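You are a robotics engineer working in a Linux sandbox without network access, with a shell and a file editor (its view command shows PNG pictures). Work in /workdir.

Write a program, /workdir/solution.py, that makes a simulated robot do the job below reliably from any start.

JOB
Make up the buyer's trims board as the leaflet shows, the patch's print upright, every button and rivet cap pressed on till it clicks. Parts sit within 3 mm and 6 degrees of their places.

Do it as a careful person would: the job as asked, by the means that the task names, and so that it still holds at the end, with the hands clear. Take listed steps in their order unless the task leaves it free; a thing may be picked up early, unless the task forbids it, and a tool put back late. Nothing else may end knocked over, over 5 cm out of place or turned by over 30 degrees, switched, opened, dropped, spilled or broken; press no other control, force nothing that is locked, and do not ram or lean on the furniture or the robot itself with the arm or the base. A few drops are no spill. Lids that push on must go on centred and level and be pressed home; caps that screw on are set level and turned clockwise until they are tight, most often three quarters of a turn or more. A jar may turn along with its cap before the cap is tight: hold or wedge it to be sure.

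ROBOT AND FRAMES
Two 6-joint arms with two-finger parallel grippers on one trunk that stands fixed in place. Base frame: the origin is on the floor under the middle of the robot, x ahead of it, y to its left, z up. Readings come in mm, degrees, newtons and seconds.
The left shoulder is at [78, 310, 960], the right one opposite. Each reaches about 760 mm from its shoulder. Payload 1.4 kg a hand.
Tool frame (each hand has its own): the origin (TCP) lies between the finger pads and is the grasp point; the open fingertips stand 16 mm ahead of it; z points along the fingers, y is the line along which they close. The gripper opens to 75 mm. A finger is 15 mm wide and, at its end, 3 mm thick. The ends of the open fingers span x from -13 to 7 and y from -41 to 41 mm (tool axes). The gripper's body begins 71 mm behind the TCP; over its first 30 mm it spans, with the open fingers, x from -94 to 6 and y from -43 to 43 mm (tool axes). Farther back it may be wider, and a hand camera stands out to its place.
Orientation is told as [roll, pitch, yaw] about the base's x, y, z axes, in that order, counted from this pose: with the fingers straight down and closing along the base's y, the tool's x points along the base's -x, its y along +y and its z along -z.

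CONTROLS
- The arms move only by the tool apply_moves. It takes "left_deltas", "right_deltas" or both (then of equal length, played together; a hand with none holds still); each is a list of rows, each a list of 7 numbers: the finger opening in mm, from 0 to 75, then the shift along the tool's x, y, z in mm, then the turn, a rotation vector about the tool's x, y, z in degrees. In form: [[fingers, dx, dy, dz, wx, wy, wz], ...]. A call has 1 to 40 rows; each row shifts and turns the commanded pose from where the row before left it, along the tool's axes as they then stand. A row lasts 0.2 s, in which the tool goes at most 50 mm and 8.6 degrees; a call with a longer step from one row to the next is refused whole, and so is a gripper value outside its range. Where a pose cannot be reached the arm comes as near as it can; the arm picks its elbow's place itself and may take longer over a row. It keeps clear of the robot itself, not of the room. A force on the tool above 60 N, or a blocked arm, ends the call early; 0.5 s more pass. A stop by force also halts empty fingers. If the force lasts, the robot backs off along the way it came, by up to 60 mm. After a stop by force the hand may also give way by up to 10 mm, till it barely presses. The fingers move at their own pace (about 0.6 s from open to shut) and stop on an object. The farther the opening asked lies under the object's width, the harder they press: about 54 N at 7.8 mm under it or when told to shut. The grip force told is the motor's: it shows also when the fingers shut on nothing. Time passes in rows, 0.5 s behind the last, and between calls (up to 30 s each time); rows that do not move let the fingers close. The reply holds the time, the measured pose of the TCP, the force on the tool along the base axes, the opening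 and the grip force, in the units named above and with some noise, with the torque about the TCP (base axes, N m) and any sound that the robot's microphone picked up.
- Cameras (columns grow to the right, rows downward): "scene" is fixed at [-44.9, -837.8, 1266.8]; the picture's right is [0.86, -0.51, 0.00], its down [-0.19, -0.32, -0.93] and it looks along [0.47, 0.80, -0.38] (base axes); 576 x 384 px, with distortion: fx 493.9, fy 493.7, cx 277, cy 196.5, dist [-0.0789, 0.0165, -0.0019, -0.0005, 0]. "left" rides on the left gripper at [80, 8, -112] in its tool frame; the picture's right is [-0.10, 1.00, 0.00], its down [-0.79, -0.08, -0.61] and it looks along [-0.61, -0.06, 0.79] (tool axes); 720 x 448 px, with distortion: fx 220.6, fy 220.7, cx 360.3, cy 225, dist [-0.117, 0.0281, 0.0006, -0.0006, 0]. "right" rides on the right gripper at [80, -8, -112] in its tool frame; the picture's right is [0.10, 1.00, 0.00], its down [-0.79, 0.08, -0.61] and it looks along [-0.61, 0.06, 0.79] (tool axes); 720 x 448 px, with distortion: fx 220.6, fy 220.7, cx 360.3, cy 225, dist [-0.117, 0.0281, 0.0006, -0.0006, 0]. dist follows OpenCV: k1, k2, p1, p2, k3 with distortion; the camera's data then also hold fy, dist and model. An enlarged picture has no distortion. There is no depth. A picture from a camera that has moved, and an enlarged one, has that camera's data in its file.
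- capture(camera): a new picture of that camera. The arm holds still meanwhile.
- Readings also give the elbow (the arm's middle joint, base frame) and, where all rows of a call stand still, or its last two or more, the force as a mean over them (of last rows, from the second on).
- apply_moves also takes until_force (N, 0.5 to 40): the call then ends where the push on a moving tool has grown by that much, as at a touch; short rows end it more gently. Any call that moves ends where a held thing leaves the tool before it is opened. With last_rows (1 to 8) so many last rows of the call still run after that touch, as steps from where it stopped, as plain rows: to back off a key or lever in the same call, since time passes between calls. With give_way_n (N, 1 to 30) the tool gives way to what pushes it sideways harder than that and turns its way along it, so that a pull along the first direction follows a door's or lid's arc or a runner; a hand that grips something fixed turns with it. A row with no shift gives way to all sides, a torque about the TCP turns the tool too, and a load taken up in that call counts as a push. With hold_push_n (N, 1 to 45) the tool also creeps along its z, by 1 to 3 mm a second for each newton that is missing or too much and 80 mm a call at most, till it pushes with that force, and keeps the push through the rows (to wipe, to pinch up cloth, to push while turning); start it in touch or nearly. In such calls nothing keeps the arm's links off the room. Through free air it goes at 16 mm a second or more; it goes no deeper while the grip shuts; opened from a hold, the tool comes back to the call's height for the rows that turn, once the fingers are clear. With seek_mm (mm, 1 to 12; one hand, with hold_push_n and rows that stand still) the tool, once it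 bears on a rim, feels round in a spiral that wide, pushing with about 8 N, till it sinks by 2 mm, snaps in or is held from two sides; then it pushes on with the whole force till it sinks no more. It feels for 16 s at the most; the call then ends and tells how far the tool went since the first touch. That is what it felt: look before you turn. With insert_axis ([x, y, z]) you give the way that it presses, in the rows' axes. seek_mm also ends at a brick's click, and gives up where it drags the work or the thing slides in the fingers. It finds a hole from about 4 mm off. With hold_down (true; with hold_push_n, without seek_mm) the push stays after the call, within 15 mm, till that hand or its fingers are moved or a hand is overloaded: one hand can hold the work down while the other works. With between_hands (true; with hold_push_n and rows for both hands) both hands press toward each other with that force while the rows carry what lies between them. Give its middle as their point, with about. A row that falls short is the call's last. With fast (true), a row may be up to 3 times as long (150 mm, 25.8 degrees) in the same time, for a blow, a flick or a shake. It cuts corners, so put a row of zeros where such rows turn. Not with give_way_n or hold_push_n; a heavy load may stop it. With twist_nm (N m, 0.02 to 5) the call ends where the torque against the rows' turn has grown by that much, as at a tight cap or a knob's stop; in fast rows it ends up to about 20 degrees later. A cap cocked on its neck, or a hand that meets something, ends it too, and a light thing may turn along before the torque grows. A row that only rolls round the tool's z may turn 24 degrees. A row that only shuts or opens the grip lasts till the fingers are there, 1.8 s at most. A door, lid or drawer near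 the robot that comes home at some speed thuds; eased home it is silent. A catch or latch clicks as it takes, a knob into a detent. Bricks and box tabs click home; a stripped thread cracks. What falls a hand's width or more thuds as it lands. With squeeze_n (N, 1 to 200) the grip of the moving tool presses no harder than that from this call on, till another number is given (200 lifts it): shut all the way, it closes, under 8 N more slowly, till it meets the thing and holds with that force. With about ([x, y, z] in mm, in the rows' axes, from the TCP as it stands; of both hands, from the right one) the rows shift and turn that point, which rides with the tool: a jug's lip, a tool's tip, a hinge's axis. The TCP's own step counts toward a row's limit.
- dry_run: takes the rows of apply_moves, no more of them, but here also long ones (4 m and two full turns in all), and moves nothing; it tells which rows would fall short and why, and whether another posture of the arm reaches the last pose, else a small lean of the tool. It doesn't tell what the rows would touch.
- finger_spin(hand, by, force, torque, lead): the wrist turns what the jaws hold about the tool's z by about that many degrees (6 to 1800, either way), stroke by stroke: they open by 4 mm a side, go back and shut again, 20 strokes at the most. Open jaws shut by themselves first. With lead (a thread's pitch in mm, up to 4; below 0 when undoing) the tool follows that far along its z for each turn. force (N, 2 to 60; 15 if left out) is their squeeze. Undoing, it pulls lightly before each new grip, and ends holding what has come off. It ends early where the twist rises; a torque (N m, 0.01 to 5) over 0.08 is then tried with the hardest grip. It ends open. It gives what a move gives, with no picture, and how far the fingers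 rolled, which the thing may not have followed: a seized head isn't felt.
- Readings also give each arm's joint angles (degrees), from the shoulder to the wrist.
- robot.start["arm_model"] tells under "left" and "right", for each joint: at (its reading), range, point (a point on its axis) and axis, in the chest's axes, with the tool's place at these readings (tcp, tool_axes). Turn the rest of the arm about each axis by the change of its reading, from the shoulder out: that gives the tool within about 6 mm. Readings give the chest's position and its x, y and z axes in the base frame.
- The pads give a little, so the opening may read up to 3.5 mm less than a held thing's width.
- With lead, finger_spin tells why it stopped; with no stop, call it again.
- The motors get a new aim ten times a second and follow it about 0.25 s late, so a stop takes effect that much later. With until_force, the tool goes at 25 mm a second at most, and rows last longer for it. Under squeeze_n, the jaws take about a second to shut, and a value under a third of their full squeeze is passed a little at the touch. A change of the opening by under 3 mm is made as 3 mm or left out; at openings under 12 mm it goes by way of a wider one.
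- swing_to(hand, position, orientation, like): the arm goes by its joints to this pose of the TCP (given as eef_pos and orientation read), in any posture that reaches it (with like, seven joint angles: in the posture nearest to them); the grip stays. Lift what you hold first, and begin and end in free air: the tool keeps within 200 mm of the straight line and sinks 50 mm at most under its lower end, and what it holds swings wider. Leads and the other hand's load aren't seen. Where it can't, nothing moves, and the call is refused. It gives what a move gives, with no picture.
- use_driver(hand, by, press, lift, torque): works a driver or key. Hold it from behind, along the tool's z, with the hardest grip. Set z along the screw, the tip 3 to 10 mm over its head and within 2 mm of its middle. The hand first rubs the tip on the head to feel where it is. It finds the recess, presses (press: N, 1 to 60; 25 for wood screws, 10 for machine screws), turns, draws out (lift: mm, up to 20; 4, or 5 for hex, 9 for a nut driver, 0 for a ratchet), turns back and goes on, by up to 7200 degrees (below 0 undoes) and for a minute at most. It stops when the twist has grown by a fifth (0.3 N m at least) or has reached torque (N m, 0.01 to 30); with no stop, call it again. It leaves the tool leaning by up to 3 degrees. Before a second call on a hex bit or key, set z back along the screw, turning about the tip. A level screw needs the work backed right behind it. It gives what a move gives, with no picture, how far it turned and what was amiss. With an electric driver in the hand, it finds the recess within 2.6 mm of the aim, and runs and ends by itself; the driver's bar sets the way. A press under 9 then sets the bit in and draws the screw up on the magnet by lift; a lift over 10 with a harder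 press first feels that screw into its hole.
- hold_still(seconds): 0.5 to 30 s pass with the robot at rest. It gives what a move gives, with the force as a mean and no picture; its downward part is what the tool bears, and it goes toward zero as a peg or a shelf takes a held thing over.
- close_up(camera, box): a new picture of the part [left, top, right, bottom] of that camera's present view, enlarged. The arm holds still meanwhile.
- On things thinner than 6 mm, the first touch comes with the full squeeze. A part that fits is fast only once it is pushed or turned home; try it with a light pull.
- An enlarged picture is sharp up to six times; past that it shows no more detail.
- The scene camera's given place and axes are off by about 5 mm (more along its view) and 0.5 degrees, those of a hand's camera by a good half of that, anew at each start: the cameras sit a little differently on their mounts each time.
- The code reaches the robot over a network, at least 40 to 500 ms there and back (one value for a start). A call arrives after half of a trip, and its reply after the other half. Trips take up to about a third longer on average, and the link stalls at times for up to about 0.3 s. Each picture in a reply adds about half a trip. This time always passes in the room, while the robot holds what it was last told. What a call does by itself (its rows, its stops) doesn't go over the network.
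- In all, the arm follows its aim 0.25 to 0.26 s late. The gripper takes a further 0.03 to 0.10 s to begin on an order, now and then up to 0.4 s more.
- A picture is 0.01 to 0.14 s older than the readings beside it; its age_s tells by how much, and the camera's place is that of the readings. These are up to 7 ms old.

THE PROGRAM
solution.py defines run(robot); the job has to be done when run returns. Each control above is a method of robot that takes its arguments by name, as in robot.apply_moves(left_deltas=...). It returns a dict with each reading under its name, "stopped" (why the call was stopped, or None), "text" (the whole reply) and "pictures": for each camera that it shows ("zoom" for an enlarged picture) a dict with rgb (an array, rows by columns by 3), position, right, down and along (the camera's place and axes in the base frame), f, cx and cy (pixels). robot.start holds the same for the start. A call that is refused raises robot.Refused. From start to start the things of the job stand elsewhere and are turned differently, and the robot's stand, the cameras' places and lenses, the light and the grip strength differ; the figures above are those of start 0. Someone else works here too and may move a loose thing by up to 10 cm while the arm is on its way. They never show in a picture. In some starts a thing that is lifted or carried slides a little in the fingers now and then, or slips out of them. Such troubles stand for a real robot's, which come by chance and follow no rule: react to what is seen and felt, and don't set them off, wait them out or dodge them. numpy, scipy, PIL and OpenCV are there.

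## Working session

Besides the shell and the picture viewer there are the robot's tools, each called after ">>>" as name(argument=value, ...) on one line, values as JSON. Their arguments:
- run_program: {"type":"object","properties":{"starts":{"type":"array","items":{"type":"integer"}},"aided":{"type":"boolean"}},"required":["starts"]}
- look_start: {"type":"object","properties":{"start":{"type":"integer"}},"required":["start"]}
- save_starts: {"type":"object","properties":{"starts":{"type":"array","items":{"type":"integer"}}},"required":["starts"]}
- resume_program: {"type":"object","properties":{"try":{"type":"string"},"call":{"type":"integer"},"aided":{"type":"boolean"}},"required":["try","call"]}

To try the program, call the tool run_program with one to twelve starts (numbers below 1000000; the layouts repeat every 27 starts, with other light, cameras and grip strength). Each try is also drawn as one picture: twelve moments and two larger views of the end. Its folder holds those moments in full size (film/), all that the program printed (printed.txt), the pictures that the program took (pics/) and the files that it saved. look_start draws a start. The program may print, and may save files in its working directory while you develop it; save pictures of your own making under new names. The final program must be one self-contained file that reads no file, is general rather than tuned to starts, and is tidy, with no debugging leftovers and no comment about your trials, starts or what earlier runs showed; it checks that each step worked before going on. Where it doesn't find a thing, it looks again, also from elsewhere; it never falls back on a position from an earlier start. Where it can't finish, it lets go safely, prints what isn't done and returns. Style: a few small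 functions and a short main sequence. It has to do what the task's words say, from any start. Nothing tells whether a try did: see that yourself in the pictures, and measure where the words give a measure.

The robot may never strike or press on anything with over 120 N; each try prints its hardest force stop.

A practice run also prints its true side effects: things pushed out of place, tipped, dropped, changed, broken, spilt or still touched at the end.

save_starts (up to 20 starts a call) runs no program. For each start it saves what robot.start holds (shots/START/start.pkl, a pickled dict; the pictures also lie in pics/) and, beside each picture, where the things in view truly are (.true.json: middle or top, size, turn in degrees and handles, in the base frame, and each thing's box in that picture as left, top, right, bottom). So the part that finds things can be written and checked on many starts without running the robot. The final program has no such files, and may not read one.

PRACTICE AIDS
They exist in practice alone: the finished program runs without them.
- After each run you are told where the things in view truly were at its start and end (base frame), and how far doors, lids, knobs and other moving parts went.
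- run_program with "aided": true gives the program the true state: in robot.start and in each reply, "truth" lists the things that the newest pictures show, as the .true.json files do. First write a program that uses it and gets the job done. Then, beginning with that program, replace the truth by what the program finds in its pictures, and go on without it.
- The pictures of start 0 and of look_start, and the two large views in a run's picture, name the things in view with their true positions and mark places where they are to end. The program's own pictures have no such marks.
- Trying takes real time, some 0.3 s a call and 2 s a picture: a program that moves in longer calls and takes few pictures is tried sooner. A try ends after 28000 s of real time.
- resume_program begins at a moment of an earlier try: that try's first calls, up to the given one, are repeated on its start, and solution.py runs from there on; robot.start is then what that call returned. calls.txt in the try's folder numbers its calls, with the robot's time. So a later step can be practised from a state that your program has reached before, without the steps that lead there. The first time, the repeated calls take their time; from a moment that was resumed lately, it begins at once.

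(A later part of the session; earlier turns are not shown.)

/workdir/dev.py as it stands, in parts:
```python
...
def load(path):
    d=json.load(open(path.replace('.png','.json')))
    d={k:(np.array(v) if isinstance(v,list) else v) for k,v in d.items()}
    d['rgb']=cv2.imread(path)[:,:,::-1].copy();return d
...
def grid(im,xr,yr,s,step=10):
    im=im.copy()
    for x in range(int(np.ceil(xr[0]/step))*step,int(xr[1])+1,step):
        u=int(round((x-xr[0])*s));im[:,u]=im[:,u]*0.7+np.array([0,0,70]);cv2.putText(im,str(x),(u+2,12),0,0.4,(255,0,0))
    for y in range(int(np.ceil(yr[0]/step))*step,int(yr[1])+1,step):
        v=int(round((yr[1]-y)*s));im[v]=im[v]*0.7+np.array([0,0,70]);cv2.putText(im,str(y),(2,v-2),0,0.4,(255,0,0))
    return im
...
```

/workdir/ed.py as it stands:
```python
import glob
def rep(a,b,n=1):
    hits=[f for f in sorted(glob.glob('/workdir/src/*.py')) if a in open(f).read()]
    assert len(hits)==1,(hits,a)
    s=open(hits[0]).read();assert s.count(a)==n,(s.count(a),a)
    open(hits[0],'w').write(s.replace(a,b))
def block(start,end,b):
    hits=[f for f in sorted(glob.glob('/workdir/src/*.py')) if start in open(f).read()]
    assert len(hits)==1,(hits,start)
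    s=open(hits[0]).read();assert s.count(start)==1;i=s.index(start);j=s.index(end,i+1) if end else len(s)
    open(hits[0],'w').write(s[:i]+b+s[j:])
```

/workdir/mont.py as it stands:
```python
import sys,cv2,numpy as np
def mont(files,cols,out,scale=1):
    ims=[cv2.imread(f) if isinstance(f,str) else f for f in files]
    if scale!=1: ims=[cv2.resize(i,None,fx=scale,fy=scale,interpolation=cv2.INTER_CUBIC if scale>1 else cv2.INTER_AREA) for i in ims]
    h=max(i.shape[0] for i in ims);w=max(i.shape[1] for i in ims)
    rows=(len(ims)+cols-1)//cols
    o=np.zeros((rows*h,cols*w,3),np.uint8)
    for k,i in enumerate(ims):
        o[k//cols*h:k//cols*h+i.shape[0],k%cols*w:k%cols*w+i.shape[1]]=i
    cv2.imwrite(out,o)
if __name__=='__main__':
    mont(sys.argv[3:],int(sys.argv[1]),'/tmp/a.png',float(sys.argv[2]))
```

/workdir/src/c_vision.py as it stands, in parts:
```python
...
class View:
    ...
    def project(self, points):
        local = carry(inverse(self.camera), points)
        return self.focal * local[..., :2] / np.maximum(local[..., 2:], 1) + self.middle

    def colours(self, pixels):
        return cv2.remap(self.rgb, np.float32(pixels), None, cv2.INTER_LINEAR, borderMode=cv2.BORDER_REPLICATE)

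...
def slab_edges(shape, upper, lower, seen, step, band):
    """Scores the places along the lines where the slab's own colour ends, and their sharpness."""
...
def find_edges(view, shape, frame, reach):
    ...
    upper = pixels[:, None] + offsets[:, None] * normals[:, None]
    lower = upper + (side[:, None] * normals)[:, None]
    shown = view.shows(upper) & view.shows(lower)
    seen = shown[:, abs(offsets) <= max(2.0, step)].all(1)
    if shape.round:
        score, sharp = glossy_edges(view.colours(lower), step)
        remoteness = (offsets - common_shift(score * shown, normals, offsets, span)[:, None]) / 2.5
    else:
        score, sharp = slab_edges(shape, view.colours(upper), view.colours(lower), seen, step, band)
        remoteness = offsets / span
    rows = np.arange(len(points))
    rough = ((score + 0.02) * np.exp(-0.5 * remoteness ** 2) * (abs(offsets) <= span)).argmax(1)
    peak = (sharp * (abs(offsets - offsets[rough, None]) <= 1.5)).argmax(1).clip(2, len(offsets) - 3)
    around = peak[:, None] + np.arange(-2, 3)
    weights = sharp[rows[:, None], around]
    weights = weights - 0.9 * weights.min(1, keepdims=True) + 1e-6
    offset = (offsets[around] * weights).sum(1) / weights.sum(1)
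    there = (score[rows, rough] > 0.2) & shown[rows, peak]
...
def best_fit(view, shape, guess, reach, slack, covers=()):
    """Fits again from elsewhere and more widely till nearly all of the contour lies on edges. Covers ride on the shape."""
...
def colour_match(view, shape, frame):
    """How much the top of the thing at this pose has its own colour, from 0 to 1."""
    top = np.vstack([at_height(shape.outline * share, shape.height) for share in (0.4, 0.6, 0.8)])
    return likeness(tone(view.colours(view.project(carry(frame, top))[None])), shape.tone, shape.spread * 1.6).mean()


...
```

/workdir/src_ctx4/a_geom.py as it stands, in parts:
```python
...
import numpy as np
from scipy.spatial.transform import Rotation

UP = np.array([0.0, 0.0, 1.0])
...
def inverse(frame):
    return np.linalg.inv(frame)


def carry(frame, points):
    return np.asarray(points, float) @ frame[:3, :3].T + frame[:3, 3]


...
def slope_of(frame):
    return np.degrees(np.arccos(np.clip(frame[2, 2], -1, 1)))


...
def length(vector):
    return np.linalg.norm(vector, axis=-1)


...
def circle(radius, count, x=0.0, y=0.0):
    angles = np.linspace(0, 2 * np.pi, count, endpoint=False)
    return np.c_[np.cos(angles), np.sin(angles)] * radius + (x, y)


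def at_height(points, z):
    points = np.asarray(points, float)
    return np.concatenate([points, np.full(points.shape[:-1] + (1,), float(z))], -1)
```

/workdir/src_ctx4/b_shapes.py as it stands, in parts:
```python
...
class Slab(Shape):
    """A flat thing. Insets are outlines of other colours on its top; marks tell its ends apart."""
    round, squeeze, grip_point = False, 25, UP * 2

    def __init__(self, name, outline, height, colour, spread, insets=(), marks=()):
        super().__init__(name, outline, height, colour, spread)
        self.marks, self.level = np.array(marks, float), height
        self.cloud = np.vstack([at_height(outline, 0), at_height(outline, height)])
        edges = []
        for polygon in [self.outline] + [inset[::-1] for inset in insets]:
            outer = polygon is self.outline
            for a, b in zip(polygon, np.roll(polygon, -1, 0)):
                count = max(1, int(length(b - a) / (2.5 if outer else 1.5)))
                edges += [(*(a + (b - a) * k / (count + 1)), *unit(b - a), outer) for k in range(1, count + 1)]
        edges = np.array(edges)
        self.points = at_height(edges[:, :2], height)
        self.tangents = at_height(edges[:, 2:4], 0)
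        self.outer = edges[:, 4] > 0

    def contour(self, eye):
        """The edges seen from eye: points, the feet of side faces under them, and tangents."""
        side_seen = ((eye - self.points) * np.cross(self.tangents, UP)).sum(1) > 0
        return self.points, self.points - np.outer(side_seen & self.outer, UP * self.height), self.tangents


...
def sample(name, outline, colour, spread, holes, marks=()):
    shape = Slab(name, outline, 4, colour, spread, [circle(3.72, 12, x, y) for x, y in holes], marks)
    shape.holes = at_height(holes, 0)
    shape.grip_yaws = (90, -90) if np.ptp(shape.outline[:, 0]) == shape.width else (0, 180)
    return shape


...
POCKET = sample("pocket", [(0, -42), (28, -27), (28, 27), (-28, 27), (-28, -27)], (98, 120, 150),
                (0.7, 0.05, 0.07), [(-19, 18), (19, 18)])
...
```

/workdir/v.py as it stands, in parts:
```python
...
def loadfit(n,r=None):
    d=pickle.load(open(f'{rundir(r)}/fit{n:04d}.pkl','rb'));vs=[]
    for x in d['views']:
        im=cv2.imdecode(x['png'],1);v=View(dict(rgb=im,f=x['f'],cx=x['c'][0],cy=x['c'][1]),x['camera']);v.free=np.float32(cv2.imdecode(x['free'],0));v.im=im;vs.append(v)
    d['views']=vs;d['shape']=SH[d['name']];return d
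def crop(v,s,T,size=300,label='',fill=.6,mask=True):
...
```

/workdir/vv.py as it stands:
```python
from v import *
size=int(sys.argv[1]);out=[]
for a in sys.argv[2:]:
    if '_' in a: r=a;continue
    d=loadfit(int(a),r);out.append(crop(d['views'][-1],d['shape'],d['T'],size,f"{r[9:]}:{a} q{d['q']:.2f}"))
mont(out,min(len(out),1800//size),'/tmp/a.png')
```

```bash
cd /workdir && python3 - <<'E'
import pickle,numpy as np
np.set_printoptions(precision=1,suppress=True,linewidth=200)
R=pickle.load(open('/tmp/t16.pkl','rb'))
f=lambda x:print(x['r'],x['n'],x['name'][:8],'q%.2f c%.2f'%(x['q'],x['c']),x['d'],round(x['slope']))
for x in R:
    if x['r']=='037_start20' and x['n']>71 and x['q']>.6 and not 77<x['n']<85: f(x)
print()
for x in R:
    if x['name'] in('patch','pocket','zip','fly') and not x['held'] and x['r']!='037_start20' and x['q']>.6 and (x['q']<.75 or abs(x['d'][2])>15 or x['c']<.45): f(x)
print()
for x in R:
    if x['name'] in('trims board','sample rest') and x['q']>.6 and (x['q']<.7 or abs(x['d'][2])>22): f(x)
E
```

```text
037_start20 72 fly q0.67 c0.99 [  1.7  -2.5 -42. ] 0
037_start20 73 fly q0.65 c0.69 [ 2.3 -0.3 -0.4] 1
037_start20 76 fly q0.66 c0.06 [ 32.2   9.1 -56.9] 0
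037_start20 77 fly q0.65 c0.05 [-5.8 -5.9 -1.9] 0
037_start20 85 trims bo q0.93 c0.38 [0.1 0.6 0.6] 0
037_start20 87 trims bo q0.94 c0.38 [-2.9  5.4  5. ] 1
037_start20 88 sample r q0.92 c0.90 [8.5 1.5 0.4] 0
037_start20 97 fly q0.62 c0.24 [  0.1 -16.5  80.4] 2
037_start20 98 fly q0.62 c0.24 [-0.  -0.1  0.3] 2
037_start20 99 rivet bo q0.94 c0.72 [11.8 -1.   3.4] 0
037_start20 101 trims bo q0.93 c0.34 [-0.3 -1.7 -0.5] 0
037_start20 108 fly q0.70 c0.51 [ -2.2  -1.6 -10.3] 21
037_start20 109 fly q0.74 c0.51 [-1.4 -0.5  2.1] 21

035_start13 50 patch q0.90 c0.96 [ 18.7   7.9 -26.6] 1
035_start13 80 patch q1.00 c0.96 [ 17.4   4.9 -41.6] 1
035_start13 124 patch q1.00 c0.96 [ 18.    4.9 -41.8] 1
035_start13 166 patch q1.00 c0.97 [ 17.5   4.9 -41.5] 1
035_start16 42 patch q0.71 c0.85 [-55.8  -3.1  43.6] 5
035_start16 43 patch q0.71 c0.85 [-0.6  0.1  0.5] 5
035_start16 46 patch q0.74 c0.25 [ 3.4 -1.9 -0.3] 0
035_start16 47 patch q0.71 c0.25 [ 0. -0. -0.] 0
035_start16 55 patch q0.72 c0.85 [-67.7  -3.1  53. ] 4
035_start16 56 patch q0.72 c0.85 [-0.6  0.   0.4] 5
035_start16 98 patch q0.71 c0.85 [-68.3  -2.2  52. ] 5
035_start16 99 patch q0.72 c0.85 [-0.6  0.   0.4] 5
035_start16 102 patch q0.68 c0.27 [ 1.2 -3.7  0.8] 0
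035_start16 103 patch q0.68 c0.27 [ 0. -0. -0.] 0
035_start16 124 patch q0.75 c0.85 [-66.4  -1.2  52.4] 4
035_start16 128 patch q0.64 c0.06 [12.4  3.  18. ] 36
035_start16 129 patch q0.68 c0.07 [0.1 0.  0.1] 36
037_start11 37 pocket q0.68 c0.86 [ 1.9  0.7 -1.2] 6
037_start11 38 pocket q0.62 c0.86 [ 2.   0.7 -1.1] 5
037_start11 39 pocket q0.67 c0.85 [ 0.6 -0.1  0.2] 6
037_start11 41 pocket q0.62 c0.85 [ 0.2 -0.4 -0.7] 6
037_start11 42 pocket q0.62 c0.85 [ 3.8 -0.4 -0.6] 5
037_start11 43 pocket q0.63 c0.86 [ 0.3 -0.  -0.7] 5
037_start14 36 pocket q0.62 c0.86 [ 0.   0.8 -0.3] 0
037_start14 37 pocket q0.61 c0.86 [ 0.   0.8 -0.3] 0
037_start14 38 pocket q0.66 c0.84 [-0.2  0.7 -0.4] 0
037_start14 39 pocket q0.66 c0.84 [-0.2  0.7 -0.4] 0
037_start14 40 pocket q0.66 c0.84 [0.4 0.1 0.2] 0
037_start14 41 pocket q0.68 c0.84 [0.4 3.6 0.2] 0
037_start14 42 pocket q0.62 c0.84 [-0.6  0.  -0. ] 1
037_start14 43 pocket q0.62 c0.84 [ 2.9  3.5 -0. ] 1
037_start14 44 pocket q0.64 c0.85 [-0.7  0.6  0. ] 0
037_start14 45 pocket q0.65 c0.85 [-0.7  0.6  0. ] 0
037_start14 52 pocket q0.64 c0.84 [1.6 4.5 0.3] 1
037_start14 53 pocket q0.65 c0.84 [1.6 4.5 0.3] 1
037_start14 54 pocket q0.62 c0.85 [-0.2  0.2  0.1] 1
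037_start14 55 pocket q0.62 c0.85 [-0.2  3.7  0.1] 1
037_start14 56 pocket q0.62 c0.85 [ 0.   0.3 -0.2] 1
037_start14 57 pocket q0.63 c0.85 [ 0.   3.8 -0.2] 1
037_start14 58 pocket q0.69 c0.85 [0. 0. 0.] 1
037_start14 59 pocket q0.71 c0.85 [0.  3.5 0. ] 1
037_start14 60 pocket q0.68 c0.85 [-0.   0.  -0.1] 1
037_start14 61 pocket q0.69 c0.85 [-0.   3.5 -0.1] 1
037_start14 62 pocket q0.66 c0.85 [-0.2 -0.   0.2] 1
037_start14 63 pocket q0.65 c0.85 [3.3 3.5 0.2] 1
037_start14 64 pocket q0.62 c0.85 [-0.3  0.   0. ] 1
037_start14 65 pocket q0.62 c0.85 [3.2 3.5 0. ] 1
037_start14 78 pocket q0.64 c0.85 [ 3.1  4.4 -1.1] 1
037_start14 79 pocket q0.64 c0.85 [-0.4  0.9 -1.1] 1
037_start14 90 pocket q0.63 c0.84 [ 2.9  4.1 -0.8] 1
037_start14 91 pocket q0.64 c0.84 [-0.6  0.6 -0.8] 1
037_start14 102 pocket q0.65 c0.85 [ 3.   4.5 -1.2] 1
037_start14 103 pocket q0.63 c0.85 [-0.5  1.  -1.2] 1
037_start14 104 pocket q0.64 c0.85 [-0.2  0.3  0.2] 1
037_start14 105 pocket q0.64 c0.85 [-0.2  3.9  0.2] 1
037_start14 106 pocket q0.64 c0.84 [-0.   0.1  0.1] 2
037_start14 107 pocket q0.64 c0.85 [-0.   3.6  0.1] 1
037_start14 108 pocket q0.63 c0.85 [-0.   0.2 -0.2] 1
037_start14 109 pocket q0.64 c0.85 [-0.   3.7 -0.2] 1
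037_start14 110 pocket q0.71 c0.85 [-0.1  0.   0. ] 2
037_start14 111 pocket q0.69 c0.85 [-0.1  3.5  0. ] 2
037_start14 112 pocket q0.65 c0.85 [0.3 0.  0.2] 2
037_start14 113 pocket q0.64 c0.85 [0.3 3.5 0.2] 2
037_start14 114 pocket q0.65 c0.84 [-0.2  0.  -0.3] 2
037_start14 115 pocket q0.63 c0.84 [-0.2  3.6 -0.3] 1
037_start14 150 pocket q0.87 c0.06 [1.1 0.5 5.7] 58
037_start14 167 pocket q0.63 c0.34 [ 0.8 20.   1.7] 58
037_start14 193 pocket q0.64 c0.19 [-2.5 20.2  0. ] 58
037_start14 202 pocket q0.67 c0.91 [-0.8  2.2  3. ] 8
037_start14 203 pocket q0.68 c0.89 [-2.9  0.2  3. ] 9
037_start14 216 pocket q0.66 c0.90 [0.4 0.7 4.7] 9
037_start14 217 pocket q0.69 c0.88 [-1.8  0.1  1.8] 9
037_start14 224 pocket q0.82 c0.29 [-17.8 -31.3 -21.1] 41
037_start14 225 pocket q0.79 c0.29 [0.  2.2 0.2] 41
037_start14 228 pocket q0.67 c0.91 [0.8 1.4 2.8] 8
037_start14 229 pocket q0.65 c0.88 [-3.6  0.1  3.6] 9
037_start14 242 pocket q0.68 c0.91 [-0.3 -1.3  3.9] 9
037_start14 243 pocket q0.69 c0.89 [-2.7  0.2  2.7] 9
037_start14 258 pocket q0.70 c0.90 [0.4 1.5 3.9] 9
037_start14 259 pocket q0.66 c0.89 [-2.5  0.2  2.5] 9
037_start14 264 pocket q0.87 c0.27 [-16.5  12.2 -20.7] 41
037_start14 265 pocket q0.85 c0.26 [-0.2 -1.3  0.2] 41
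037_start14 268 pocket q0.67 c0.91 [ 1.7 -0.9  4.1] 9
037_start14 269 pocket q0.70 c0.89 [-2.9  0.1  2.9] 9
037_start14 275 pocket q0.92 c0.06 [ -0.4 -15.4   7.1] 58
037_start14 296 pocket q1.00 c0.10 [21.8  6.6 14.8] 55
037_start14 297 pocket q1.00 c0.10 [ 1.5 -7.1  0.9] 55
037_start16 49 patch q0.66 c0.92 [ 3.2 -4.7 -4.5] 5
037_start16 50 patch q0.66 c0.92 [ 0.1 -4.7 -4.5] 5
037_start16 51 patch q0.66 c0.92 [-0.7  0.7  0.5] 4
037_start16 52 patch q0.66 c0.92 [2.4 3.8 0.6] 4
037_start16 53 patch q0.68 c0.92 [ 0.3 -0.7 -0.3] 4
037_start16 54 patch q0.68 c0.92 [ 3.5  2.5 -0.3] 4
037_start24 14 pocket q0.64 c0.86 [-5.6  0.2 -0.9] 7
037_start24 15 pocket q0.67 c0.86 [-2.1  0.2 -1. ] 7
037_start24 17 pocket q0.64 c0.86 [-0.3  1.2 -0.4] 7
037_start24 18 pocket q0.66 c0.86 [-0.3  1.1 -0.4] 7
037_start24 19 pocket q0.63 c0.86 [-0.5 -0.4  0. ] 7
037_start24 20 pocket q0.63 c0.86 [-0.5  3.1 -0. ] 7
037_start24 21 pocket q0.64 c0.86 [ 0.2 -0.1  0.2] 7
037_start24 22 pocket q0.68 c0.86 [0.2 3.4 0.2] 7
037_start24 23 pocket q0.64 c0.86 [-0.2 -0.1 -0.2] 7
037_start24 24 pocket q0.66 c0.86 [-0.2  3.4 -0.2] 7
037_start24 25 pocket q0.64 c0.86 [ 0.3  0.3 -0. ] 7
037_start24 26 pocket q0.66 c0.86 [ 0.3  0.2 -0.1] 7
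037_start24 33 pocket q0.62 c0.86 [-5.2 -0.7 -0.4] 7
037_start24 34 pocket q0.62 c0.86 [-1.7 -0.7 -0.4] 7
037_start24 36 pocket q0.66 c0.86 [-0.4  1.5 -0.2] 7
037_start24 37 pocket q0.64 c0.86 [-0.4  1.5 -0.2] 7
037_start24 38 pocket q0.64 c0.86 [ 0.  -0.3 -0.4] 7
037_start24 39 pocket q0.64 c0.86 [ 0.  -0.3 -0.4] 7
037_start24 40 pocket q0.62 c0.86 [ 0.3  0.2 -0. ] 7
037_start24 41 pocket q0.66 c0.86 [ 0.3  0.2 -0.1] 7
037_start24 42 pocket q0.66 c0.86 [-0.2 -0.3 -0.2] 7
037_start24 43 pocket q0.65 c0.86 [-0.2 -0.3 -0.3] 7
037_start24 44 pocket q0.63 c0.86 [0.  0.2 0.1] 7
037_start24 45 pocket q0.63 c0.86 [0.  0.2 0.1] 7
037_start24 96 pocket q0.66 c0.86 [-5.2 -0.  -0.6] 7
037_start24 97 pocket q0.63 c0.86 [-1.8 -0.1 -0.6] 7
037_start24 99 pocket q0.64 c0.86 [-0.7  0.9 -0.7] 7
037_start24 100 pocket q0.63 c0.86 [-0.7  0.8 -0.7] 7
037_start24 101 pocket q0.65 c0.86 [-0.2 -0.5 -0.1] 7
037_start24 102 pocket q0.63 c0.86 [-0.2  3.  -0.1] 7
037_start24 103 pocket q0.64 c0.86 [ 0.   0.4 -0.3] 7
037_start24 126 pocket q0.63 c0.86 [-5.5  0.7 -0.8] 7
037_start24 127 pocket q0.64 c0.86 [-2.   0.7 -0.8] 7
037_start24 129 pocket q0.63 c0.86 [-0.9  1.2 -0.3] 7
037_start24 130 pocket q0.65 c0.86 [-0.9  1.2 -0.4] 7
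037_start24 131 pocket q0.63 c0.86 [-0.1 -0.6  0.2] 7
037_start24 132 pocket q0.62 c0.86 [-0.1  2.9  0.2] 7
037_start24 133 pocket q0.66 c0.86 [-0.  -0.1 -0.4] 7
037_start24 158 pocket q0.63 c0.86 [-0.8  0.8 -0.5] 7
037_start24 159 pocket q0.63 c0.86 [-0.8  0.8 -0.5] 7
037_start24 160 pocket q0.66 c0.86 [-0.3 -0.3 -0.3] 7
037_start24 162 pocket q0.64 c0.86 [ 0.4  1.2 -0.4] 7
037_start24 163 pocket q0.64 c0.86 [ 0.4  1.1 -0.4] 7
037_start24 164 pocket q0.65 c0.86 [-0.  -0.2  0.2] 7
037_start24 165 pocket q0.65 c0.86 [-0.   3.3  0.1] 7
037_start26 67 patch q0.62 c0.99 [ 0.5 -1.3 -6.4] 7
037_start26 69 patch q0.65 c0.99 [ 0.7 -4.7 -6.2] 7
037_start26 70 patch q0.65 c0.99 [ 0.7 -4.6 -6.1] 7
037_start26 71 patch q0.64 c0.98 [-0.1  0.1  0.8] 7
037_start26 72 patch q0.65 c0.98 [3.  3.4 0.9] 6

035_start10 5 sample r q0.63 c0.48 [ 41.6 -29.8 -38.4] 3
035_start10 43 sample r q0.63 c0.71 [ 7.6 21.2 -1.9] 2
035_start10 158 trims bo q0.93 c0.19 [-0.2  3.3 32.8] 13
035_start10 165 trims bo q0.89 c0.18 [ 6.5 18.1 27.1] 14
035_start10 171 trims bo q0.60 c0.46 [-5.2  7.4  5.6] 6
035_start10 177 trims bo q0.62 c0.33 [-1.3  4.3  4.5] 0
035_start15 7 sample r q0.64 c0.50 [-5.4  7.8  6.4] 3
035_start15 11 sample r q0.66 c0.51 [ 0.3 -0.2 -0.3] 3
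035_start15 12 sample r q0.65 c0.49 [-3.5  9.3  3. ] 3
035_start15 45 sample r q0.96 c0.80 [  2.   -3.  -23.8] 4
035_start15 295 sample r q0.69 c0.71 [-0.5  0.3 -3.9] 3
035_start15 296 sample r q0.67 c0.71 [-0.5 -7.7 -3.9] 3
035_start15 309 sample r q0.68 c0.74 [-1.3  0.4 -5.6] 0
035_start15 310 sample r q0.68 c0.74 [-1.3 -7.5 -5.6] 0
035_start15 311 sample r q0.65 c0.80 [-8.1 -9.8 22.3] 4
035_start15 312 sample r q0.62 c0.88 [ 10.8  -1.8 -20.3] 9
035_start16 1 trims bo q0.62 c0.91 [ 2.9 -0.1 -5.7] 2
035_start6 1 trims bo q0.62 c0.91 [-5.9 -0.6 15.6] 5
035_start6 5 sample r q0.66 c0.45 [ 1.2 -1.3 17.7] 13
035_start6 269 sample r q0.63 c0.54 [ -3.8 -11.5 -17.8] 6
035_start6 270 sample r q0.99 c0.87 [  0.6 -17.4 -24.8] 7
037_start13 92 trims bo q0.97 c0.47 [ 16.8   9.8 -30.8] 7
037_start16 1 trims bo q0.62 c0.91 [ 2.7  0.6 -5.3] 2
037_start16 207 trims bo q0.62 c0.12 [ 27.2 -24.3  31.5] 1
037_start24 63 trims bo q0.69 c0.89 [ 0.3 -0.1 -0.1] 0
037_start24 64 trims bo q0.69 c0.89 [ 0.3 -0.1 -0.1] 0
037_start24 65 trims bo q0.68 c0.89 [-0.8  0.2  0.2] 0
037_start24 66 trims bo q0.68 c0.89 [-0.8  0.2  0.2] 0
037_start24 69 trims bo q0.67 c0.89 [-0.2 -0.3 -0.1] 0
037_start24 70 trims bo q0.67 c0.89 [-0.2 -0.3 -0.1] 0
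037_start24 71 trims bo q0.69 c0.89 [ 0.  -0.2 -0.1] 0
037_start24 72 trims bo q0.69 c0.89 [ 0.  -0.2 -0.1] 0
037_start24 73 trims bo q0.69 c0.89 [0.  0.5 0. ] 0
037_start24 74 trims bo q0.69 c0.89 [0.  0.5 0. ] 0
```

```bash
cd /workdir && python3 vv.py 440 037_start24 14 21 63 71 037_start14 36 44 037_start16 51 037_start26 71 037_start11 39 035_start15 11 295 309
```

```text
(no output)
```

View /tmp/a.png

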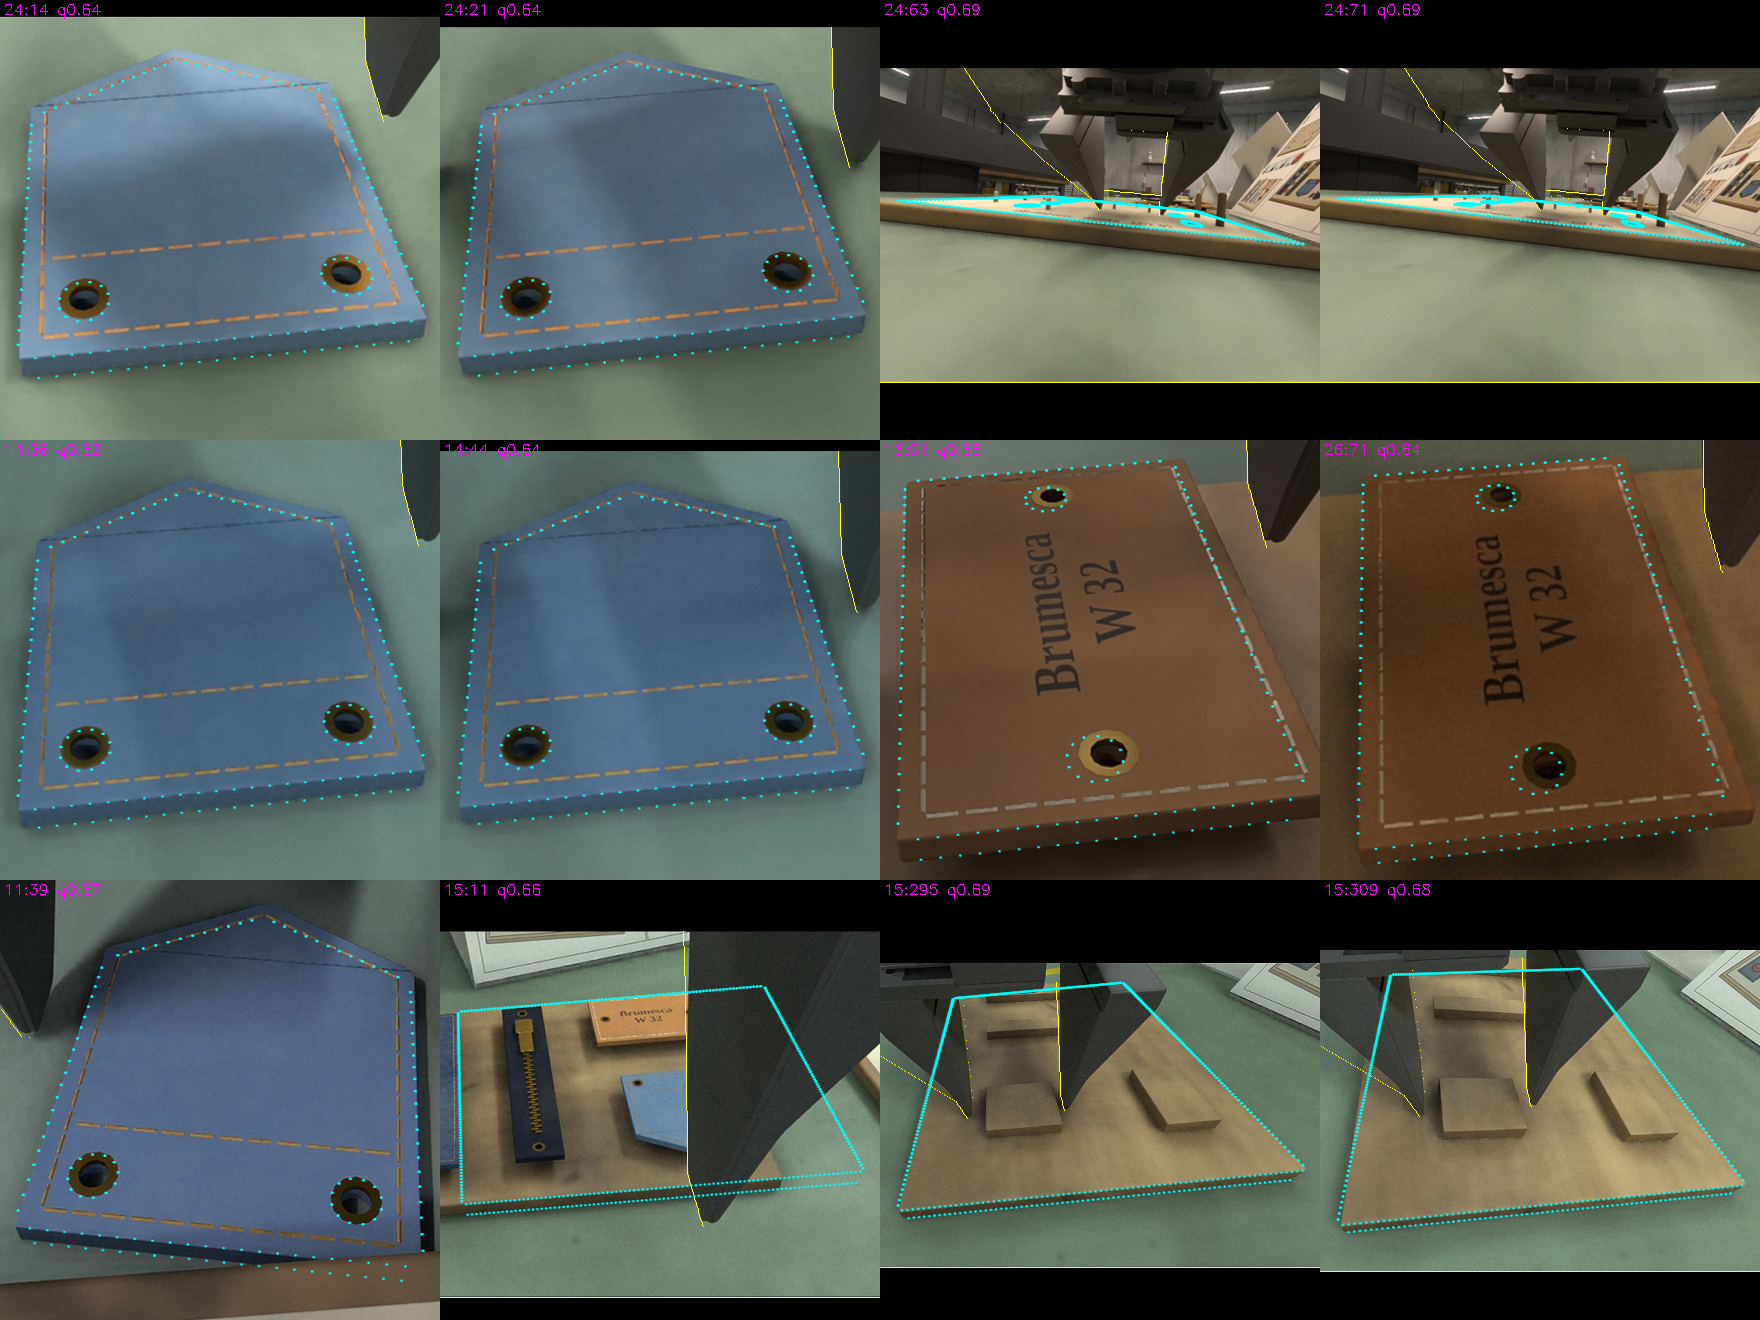

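```bash
cd /workdir && python3 - <<'E'
from v import *
import dev
out=[]
for r,n in (('037_start24',10),('037_start24',21),('037_start14',44),('037_start11',39),('037_start24',57),('037_start20',16)):
    d=loadfit(n,r);v=d['views'][0];print(d['name'],d['q'],carry(inverse(d['T']),v.camera[:3,3]))
    xs=np.arange(-36,36,1/8);ys=np.arange(34,-50,-1/8)
    P=at_height(np.stack(np.meshgrid(xs,ys),-1),4)
    im=np.uint8(v.colours(v.project(carry(d['T'],P))));im=dev.grid(im,(-36,35),(-49,34),8)
    for p in POCKET.points: cv2.circle(im,(int((p[0]+36)*8),int((34-p[1])*8)),1,(0,255,255),-1)
    out.append(im[:,:,::-1])
mont(out,3,'/tmp/a.png')
E
```

```text
pocket 1.0 [ -7.09 -94.57 140.48]
pocket 0.6428571428571429 [  6.95 103.18  96.93]
pocket 0.6428571428571429 [  4.85 103.18 107.2 ]
pocket 0.6696428571428571 [-10.4   83.47 111.53]
pocket 1.0 [   8.91 -130.21   96.9 ]
pocket 0.9375 [-12.94  83.59 136.78]
```

View /tmp/a.png

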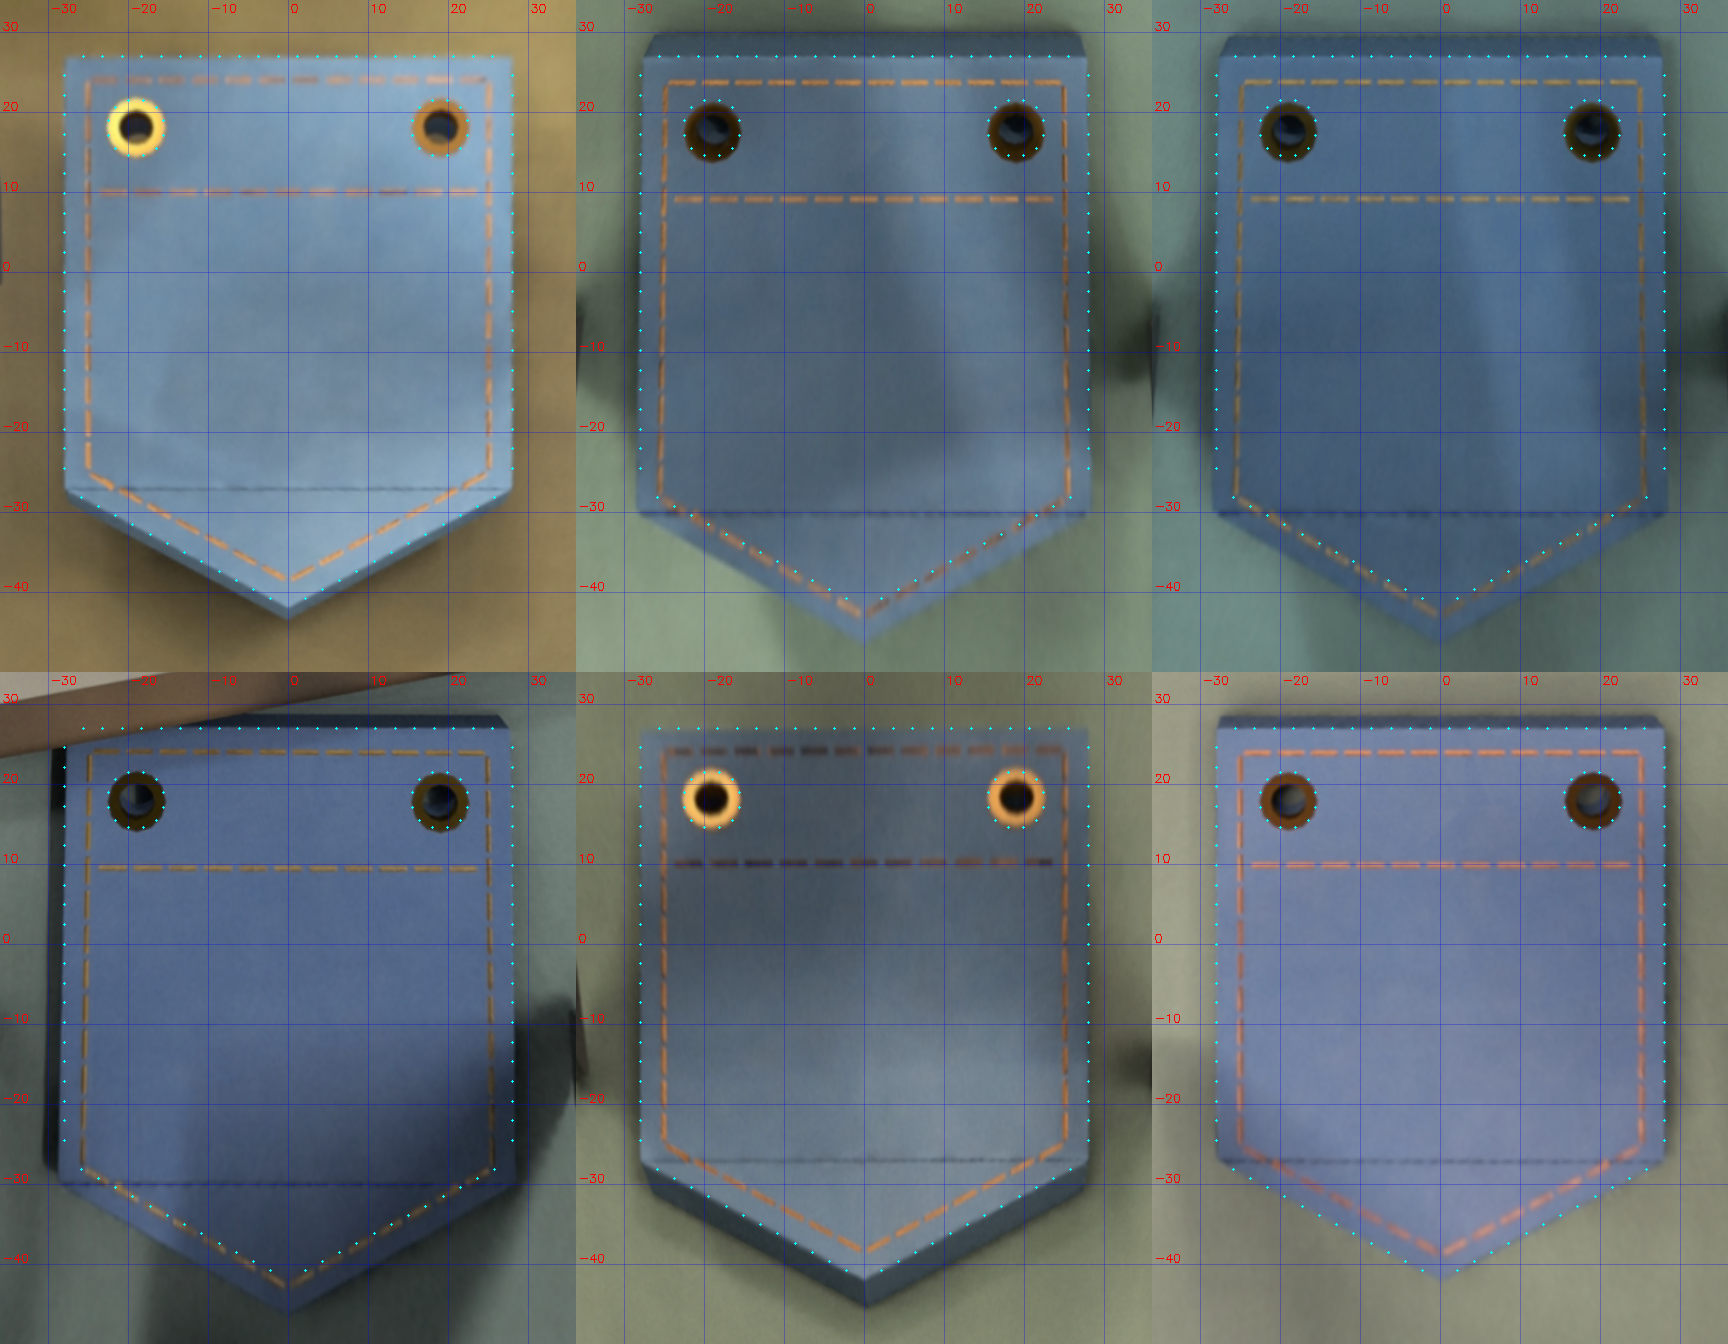

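```bash
cd /workdir && python3 - <<'E'
from ed import *
rep("from scipy.spatial","from scipy.ndimage import median_filter\nfrom scipy.spatial")
rep('''        score, sharp = slab_edges(shape, view.colours(upper), view.colours(lower), seen, step, band)
''','''        lines = np.array([view.colours(upper), view.colours(lower)])
        if shape.stitched:
            lines[:, shape.outer] = median_filter(lines[:, shape.outer], (1, 1, int(1.2 * scale / step) * 2 + 1, 1), mode="nearest")
        score, sharp = slab_edges(shape, *lines, seen, step, band)
''')
rep("    round, squeeze, grip_point = False, 25, UP * 2\n","    round, stitched, squeeze, grip_point = False, False, 25, UP * 2\n")
rep("    shape.holes = at_height(holes, 0)\n","    shape.holes, shape.stitched = at_height(holes, 0), True\n")
E
cat > t17.py <<'E'
from v import *
from multiprocessing import Pool
cv2.setNumThreads(1)
def one(x):
    d=loadfit(x['n'],x['r']);v=d['views'][0];s=d['shape']
    T,q=best_fit(v,s.firm_part if x['held'] else s,d['T0'],d['reach'],*d['a'])
    return dict(x,q2=q,dd=(T-d['T'])[:3,3],dz=(T-d['T0'])[2,3],c2=colour_match(v,s,T))
if __name__=='__main__':
    R=[x for x in pickle.load(open('/tmp/t16.pkl','rb')) if x['name'] in('patch','pocket','zip','fly') and x['c']>.5 and x['q']>.45 and x['n']<125]
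    R=Pool(2).map(one,R);pickle.dump(R,open('/tmp/t17.pkl','wb'))
    for name in ('patch','pocket','zip','fly'):
      for held in (False,True):
        X=[x for x in R if x['name']==name and x['held']==held];P=lambda f,p:np.percentile([f(x) for x in X],p)
        print(name,held,len(X),P(lambda x:x['q'],[0,3,10,25,50]),P(lambda x:x['q2'],[0,3,10,25,50]),P(lambda x:length(x['dd']),[50,90]))
    print(' '.join(f"{x['r'][1:3]}_{x['r'][9:]}:{x['n']}{x['name'][:2]}{'H'*x['held']}({x['q']:.2f}>{x['q2']:.2f})" for x in R if x['q2']<.8))
E
time OMP_NUM_THREADS=1 OPENBLAS_NUM_THREADS=1 python3 t17.py
```

```text
patch False 250 [0.47 0.61 0.75 0.86 0.95] [0.44 0.62 0.8  0.86 0.93] [0.11 4.41]
patch True 40 [0.79 0.84 0.85 0.91 0.95] [0.82 0.82 0.84 0.85 0.89] [0.05 0.35]
pocket False 278 [0.59 0.62 0.63 0.66 0.96] [0.85 0.9  0.92 0.94 0.96] [0.12 1.06]
pocket True 57 [0.48 0.53 0.79 0.9  0.94] [0.44 0.51 0.8  0.88 0.93] [0.08 0.27]
zip False 86 [0.87 0.93 0.95 0.96 0.98] [0.84 0.91 0.93 0.95 0.96] [0.08 0.32]
zip True 36 [0.65 0.66 0.68 0.92 0.94] [0.59 0.64 0.69 0.9  0.93] [0.05 0.18]
fly False 82 [0.49 0.69 0.9  0.93 0.95] [0.65 0.73 0.9  0.92 0.94] [0.08 0.18]
fly True 31 [0.82 0.9  0.92 0.94 0.95] [0.79 0.87 0.9  0.91 0.94] [0.06 0.26]
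35_1:43pa(0.83>0.79) 35_1:44pa(0.82>0.80) 35_1:68pa(0.82>0.79) 35_1:86pa(0.84>0.80) 35_1:91pa(0.81>0.79) 35_1:103pa(0.83>0.78) 35_15:82ziH(0.65>0.70) 35_16:42pa(0.71>0.72) 35_16:43pa(0.71>0.73) 35_16:44pa(0.47>0.44) 35_16:45pa(0.48>0.49) 35_16:55pa(0.72>0.69) 35_16:56pa(0.72>0.73) 35_16:57pa(0.56>0.55) 35_16:58pa(0.60>0.57) 35_16:73pa(0.81>0.80) 35_16:74pa(0.83>0.78) 35_16:78pa(0.85>0.68) 35_16:98pa(0.71>0.71) 35_16:99pa(0.72>0.71) 35_16:100pa(0.56>0.55) 35_16:101pa(0.57>0.55) 35_16:113pa(0.57>0.55) 35_16:114pa(0.57>0.56) 35_16:124pa(0.75>0.71) 35_17:27pa(0.98>0.73) 35_2:37pa(0.90>0.73) 35_2:38pa(0.91>0.74) 35_2:39pa(0.87>0.73) 35_8:59flH(0.82>0.79) 37_14:123poH(0.50>0.50) 37_20:27poH(0.76>0.76) 37_20:68ziH(0.66>0.59) 37_20:73fl(0.65>0.65) 37_20:74fl(0.49>0.68) 37_20:108fl(0.70>0.72) 37_20:109fl(0.74>0.74) 37_21:21poH(0.63>0.63) 37_21:28poH(0.48>0.44) 37_21:67ziH(0.74>0.74) 37_21:72ziH(0.70>0.68) 37_21:75ziH(0.67>0.64) 37_21:80ziH(0.67>0.66) 37_26:58poH(0.59>0.56) 37_26:63poH(0.54>0.51)
real	0m33.343s
user	1m1.933s
sys	0m1.704s
```

```bash
cd /workdir && cat > rv.py <<'E'
from v import *
size=int(sys.argv[1]);out=[]
for a in sys.argv[2:]:
    if '_' in a: r=a;continue
    d=loadfit(int(a),r);v=d['views'][0];s=d['shape'];held=d['a'][0][2]==3
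    T,q=best_fit(v,s.firm_part if held else s,d['T0'],d['reach'],*d['a']);print(r,a,d['reach'],(d['T']-d['T0'])[:3,3],(T-d['T0'])[:3,3],round(slope_of(T),1),round(q,2))
    out.append(crop(v,s,T,size,f"{r[9:]}:{a} q{q:.2f}"))
mont(out,min(len(out),1800//size),'/tmp/a.png')
E
python3 rv.py 440 035_start17 27 035_start2 37 39 035_start16 78 42 035_start1 43 037_start16 51 037_start26 71
```

```text
035_start17 27 8 [-0.88  0.04  0.14] [-0.83  0.05  0.02] 1.5 0.73
035_start2 37 8 [-2.7  -0.96  0.27] [-2.62 -1.48  0.26] 3.3 0.73
035_start2 39 8 [-1.07 -0.54  0.13] [-1.18 -0.21 -0.24] 3.1 0.73
035_start16 78 12 [-13.37   0.57  10.96] [-66.18  -3.24  51.41] 5.7 0.68
035_start16 42 12 [-55.84  -3.1   43.65] [-54.03  -3.27  43.1 ] 5.8 0.72
035_start1 43 12 [0.23 2.07 0.29] [0.44 2.04 0.2 ] 0.4 0.79
037_start16 51 8 [-0.74  0.66  0.54] [-0.57  6.5   5.84] 2.3 0.89
037_start26 71 8 [-0.11  0.1   0.76] [-0.96  5.04  6.29] 3.4 0.9
```

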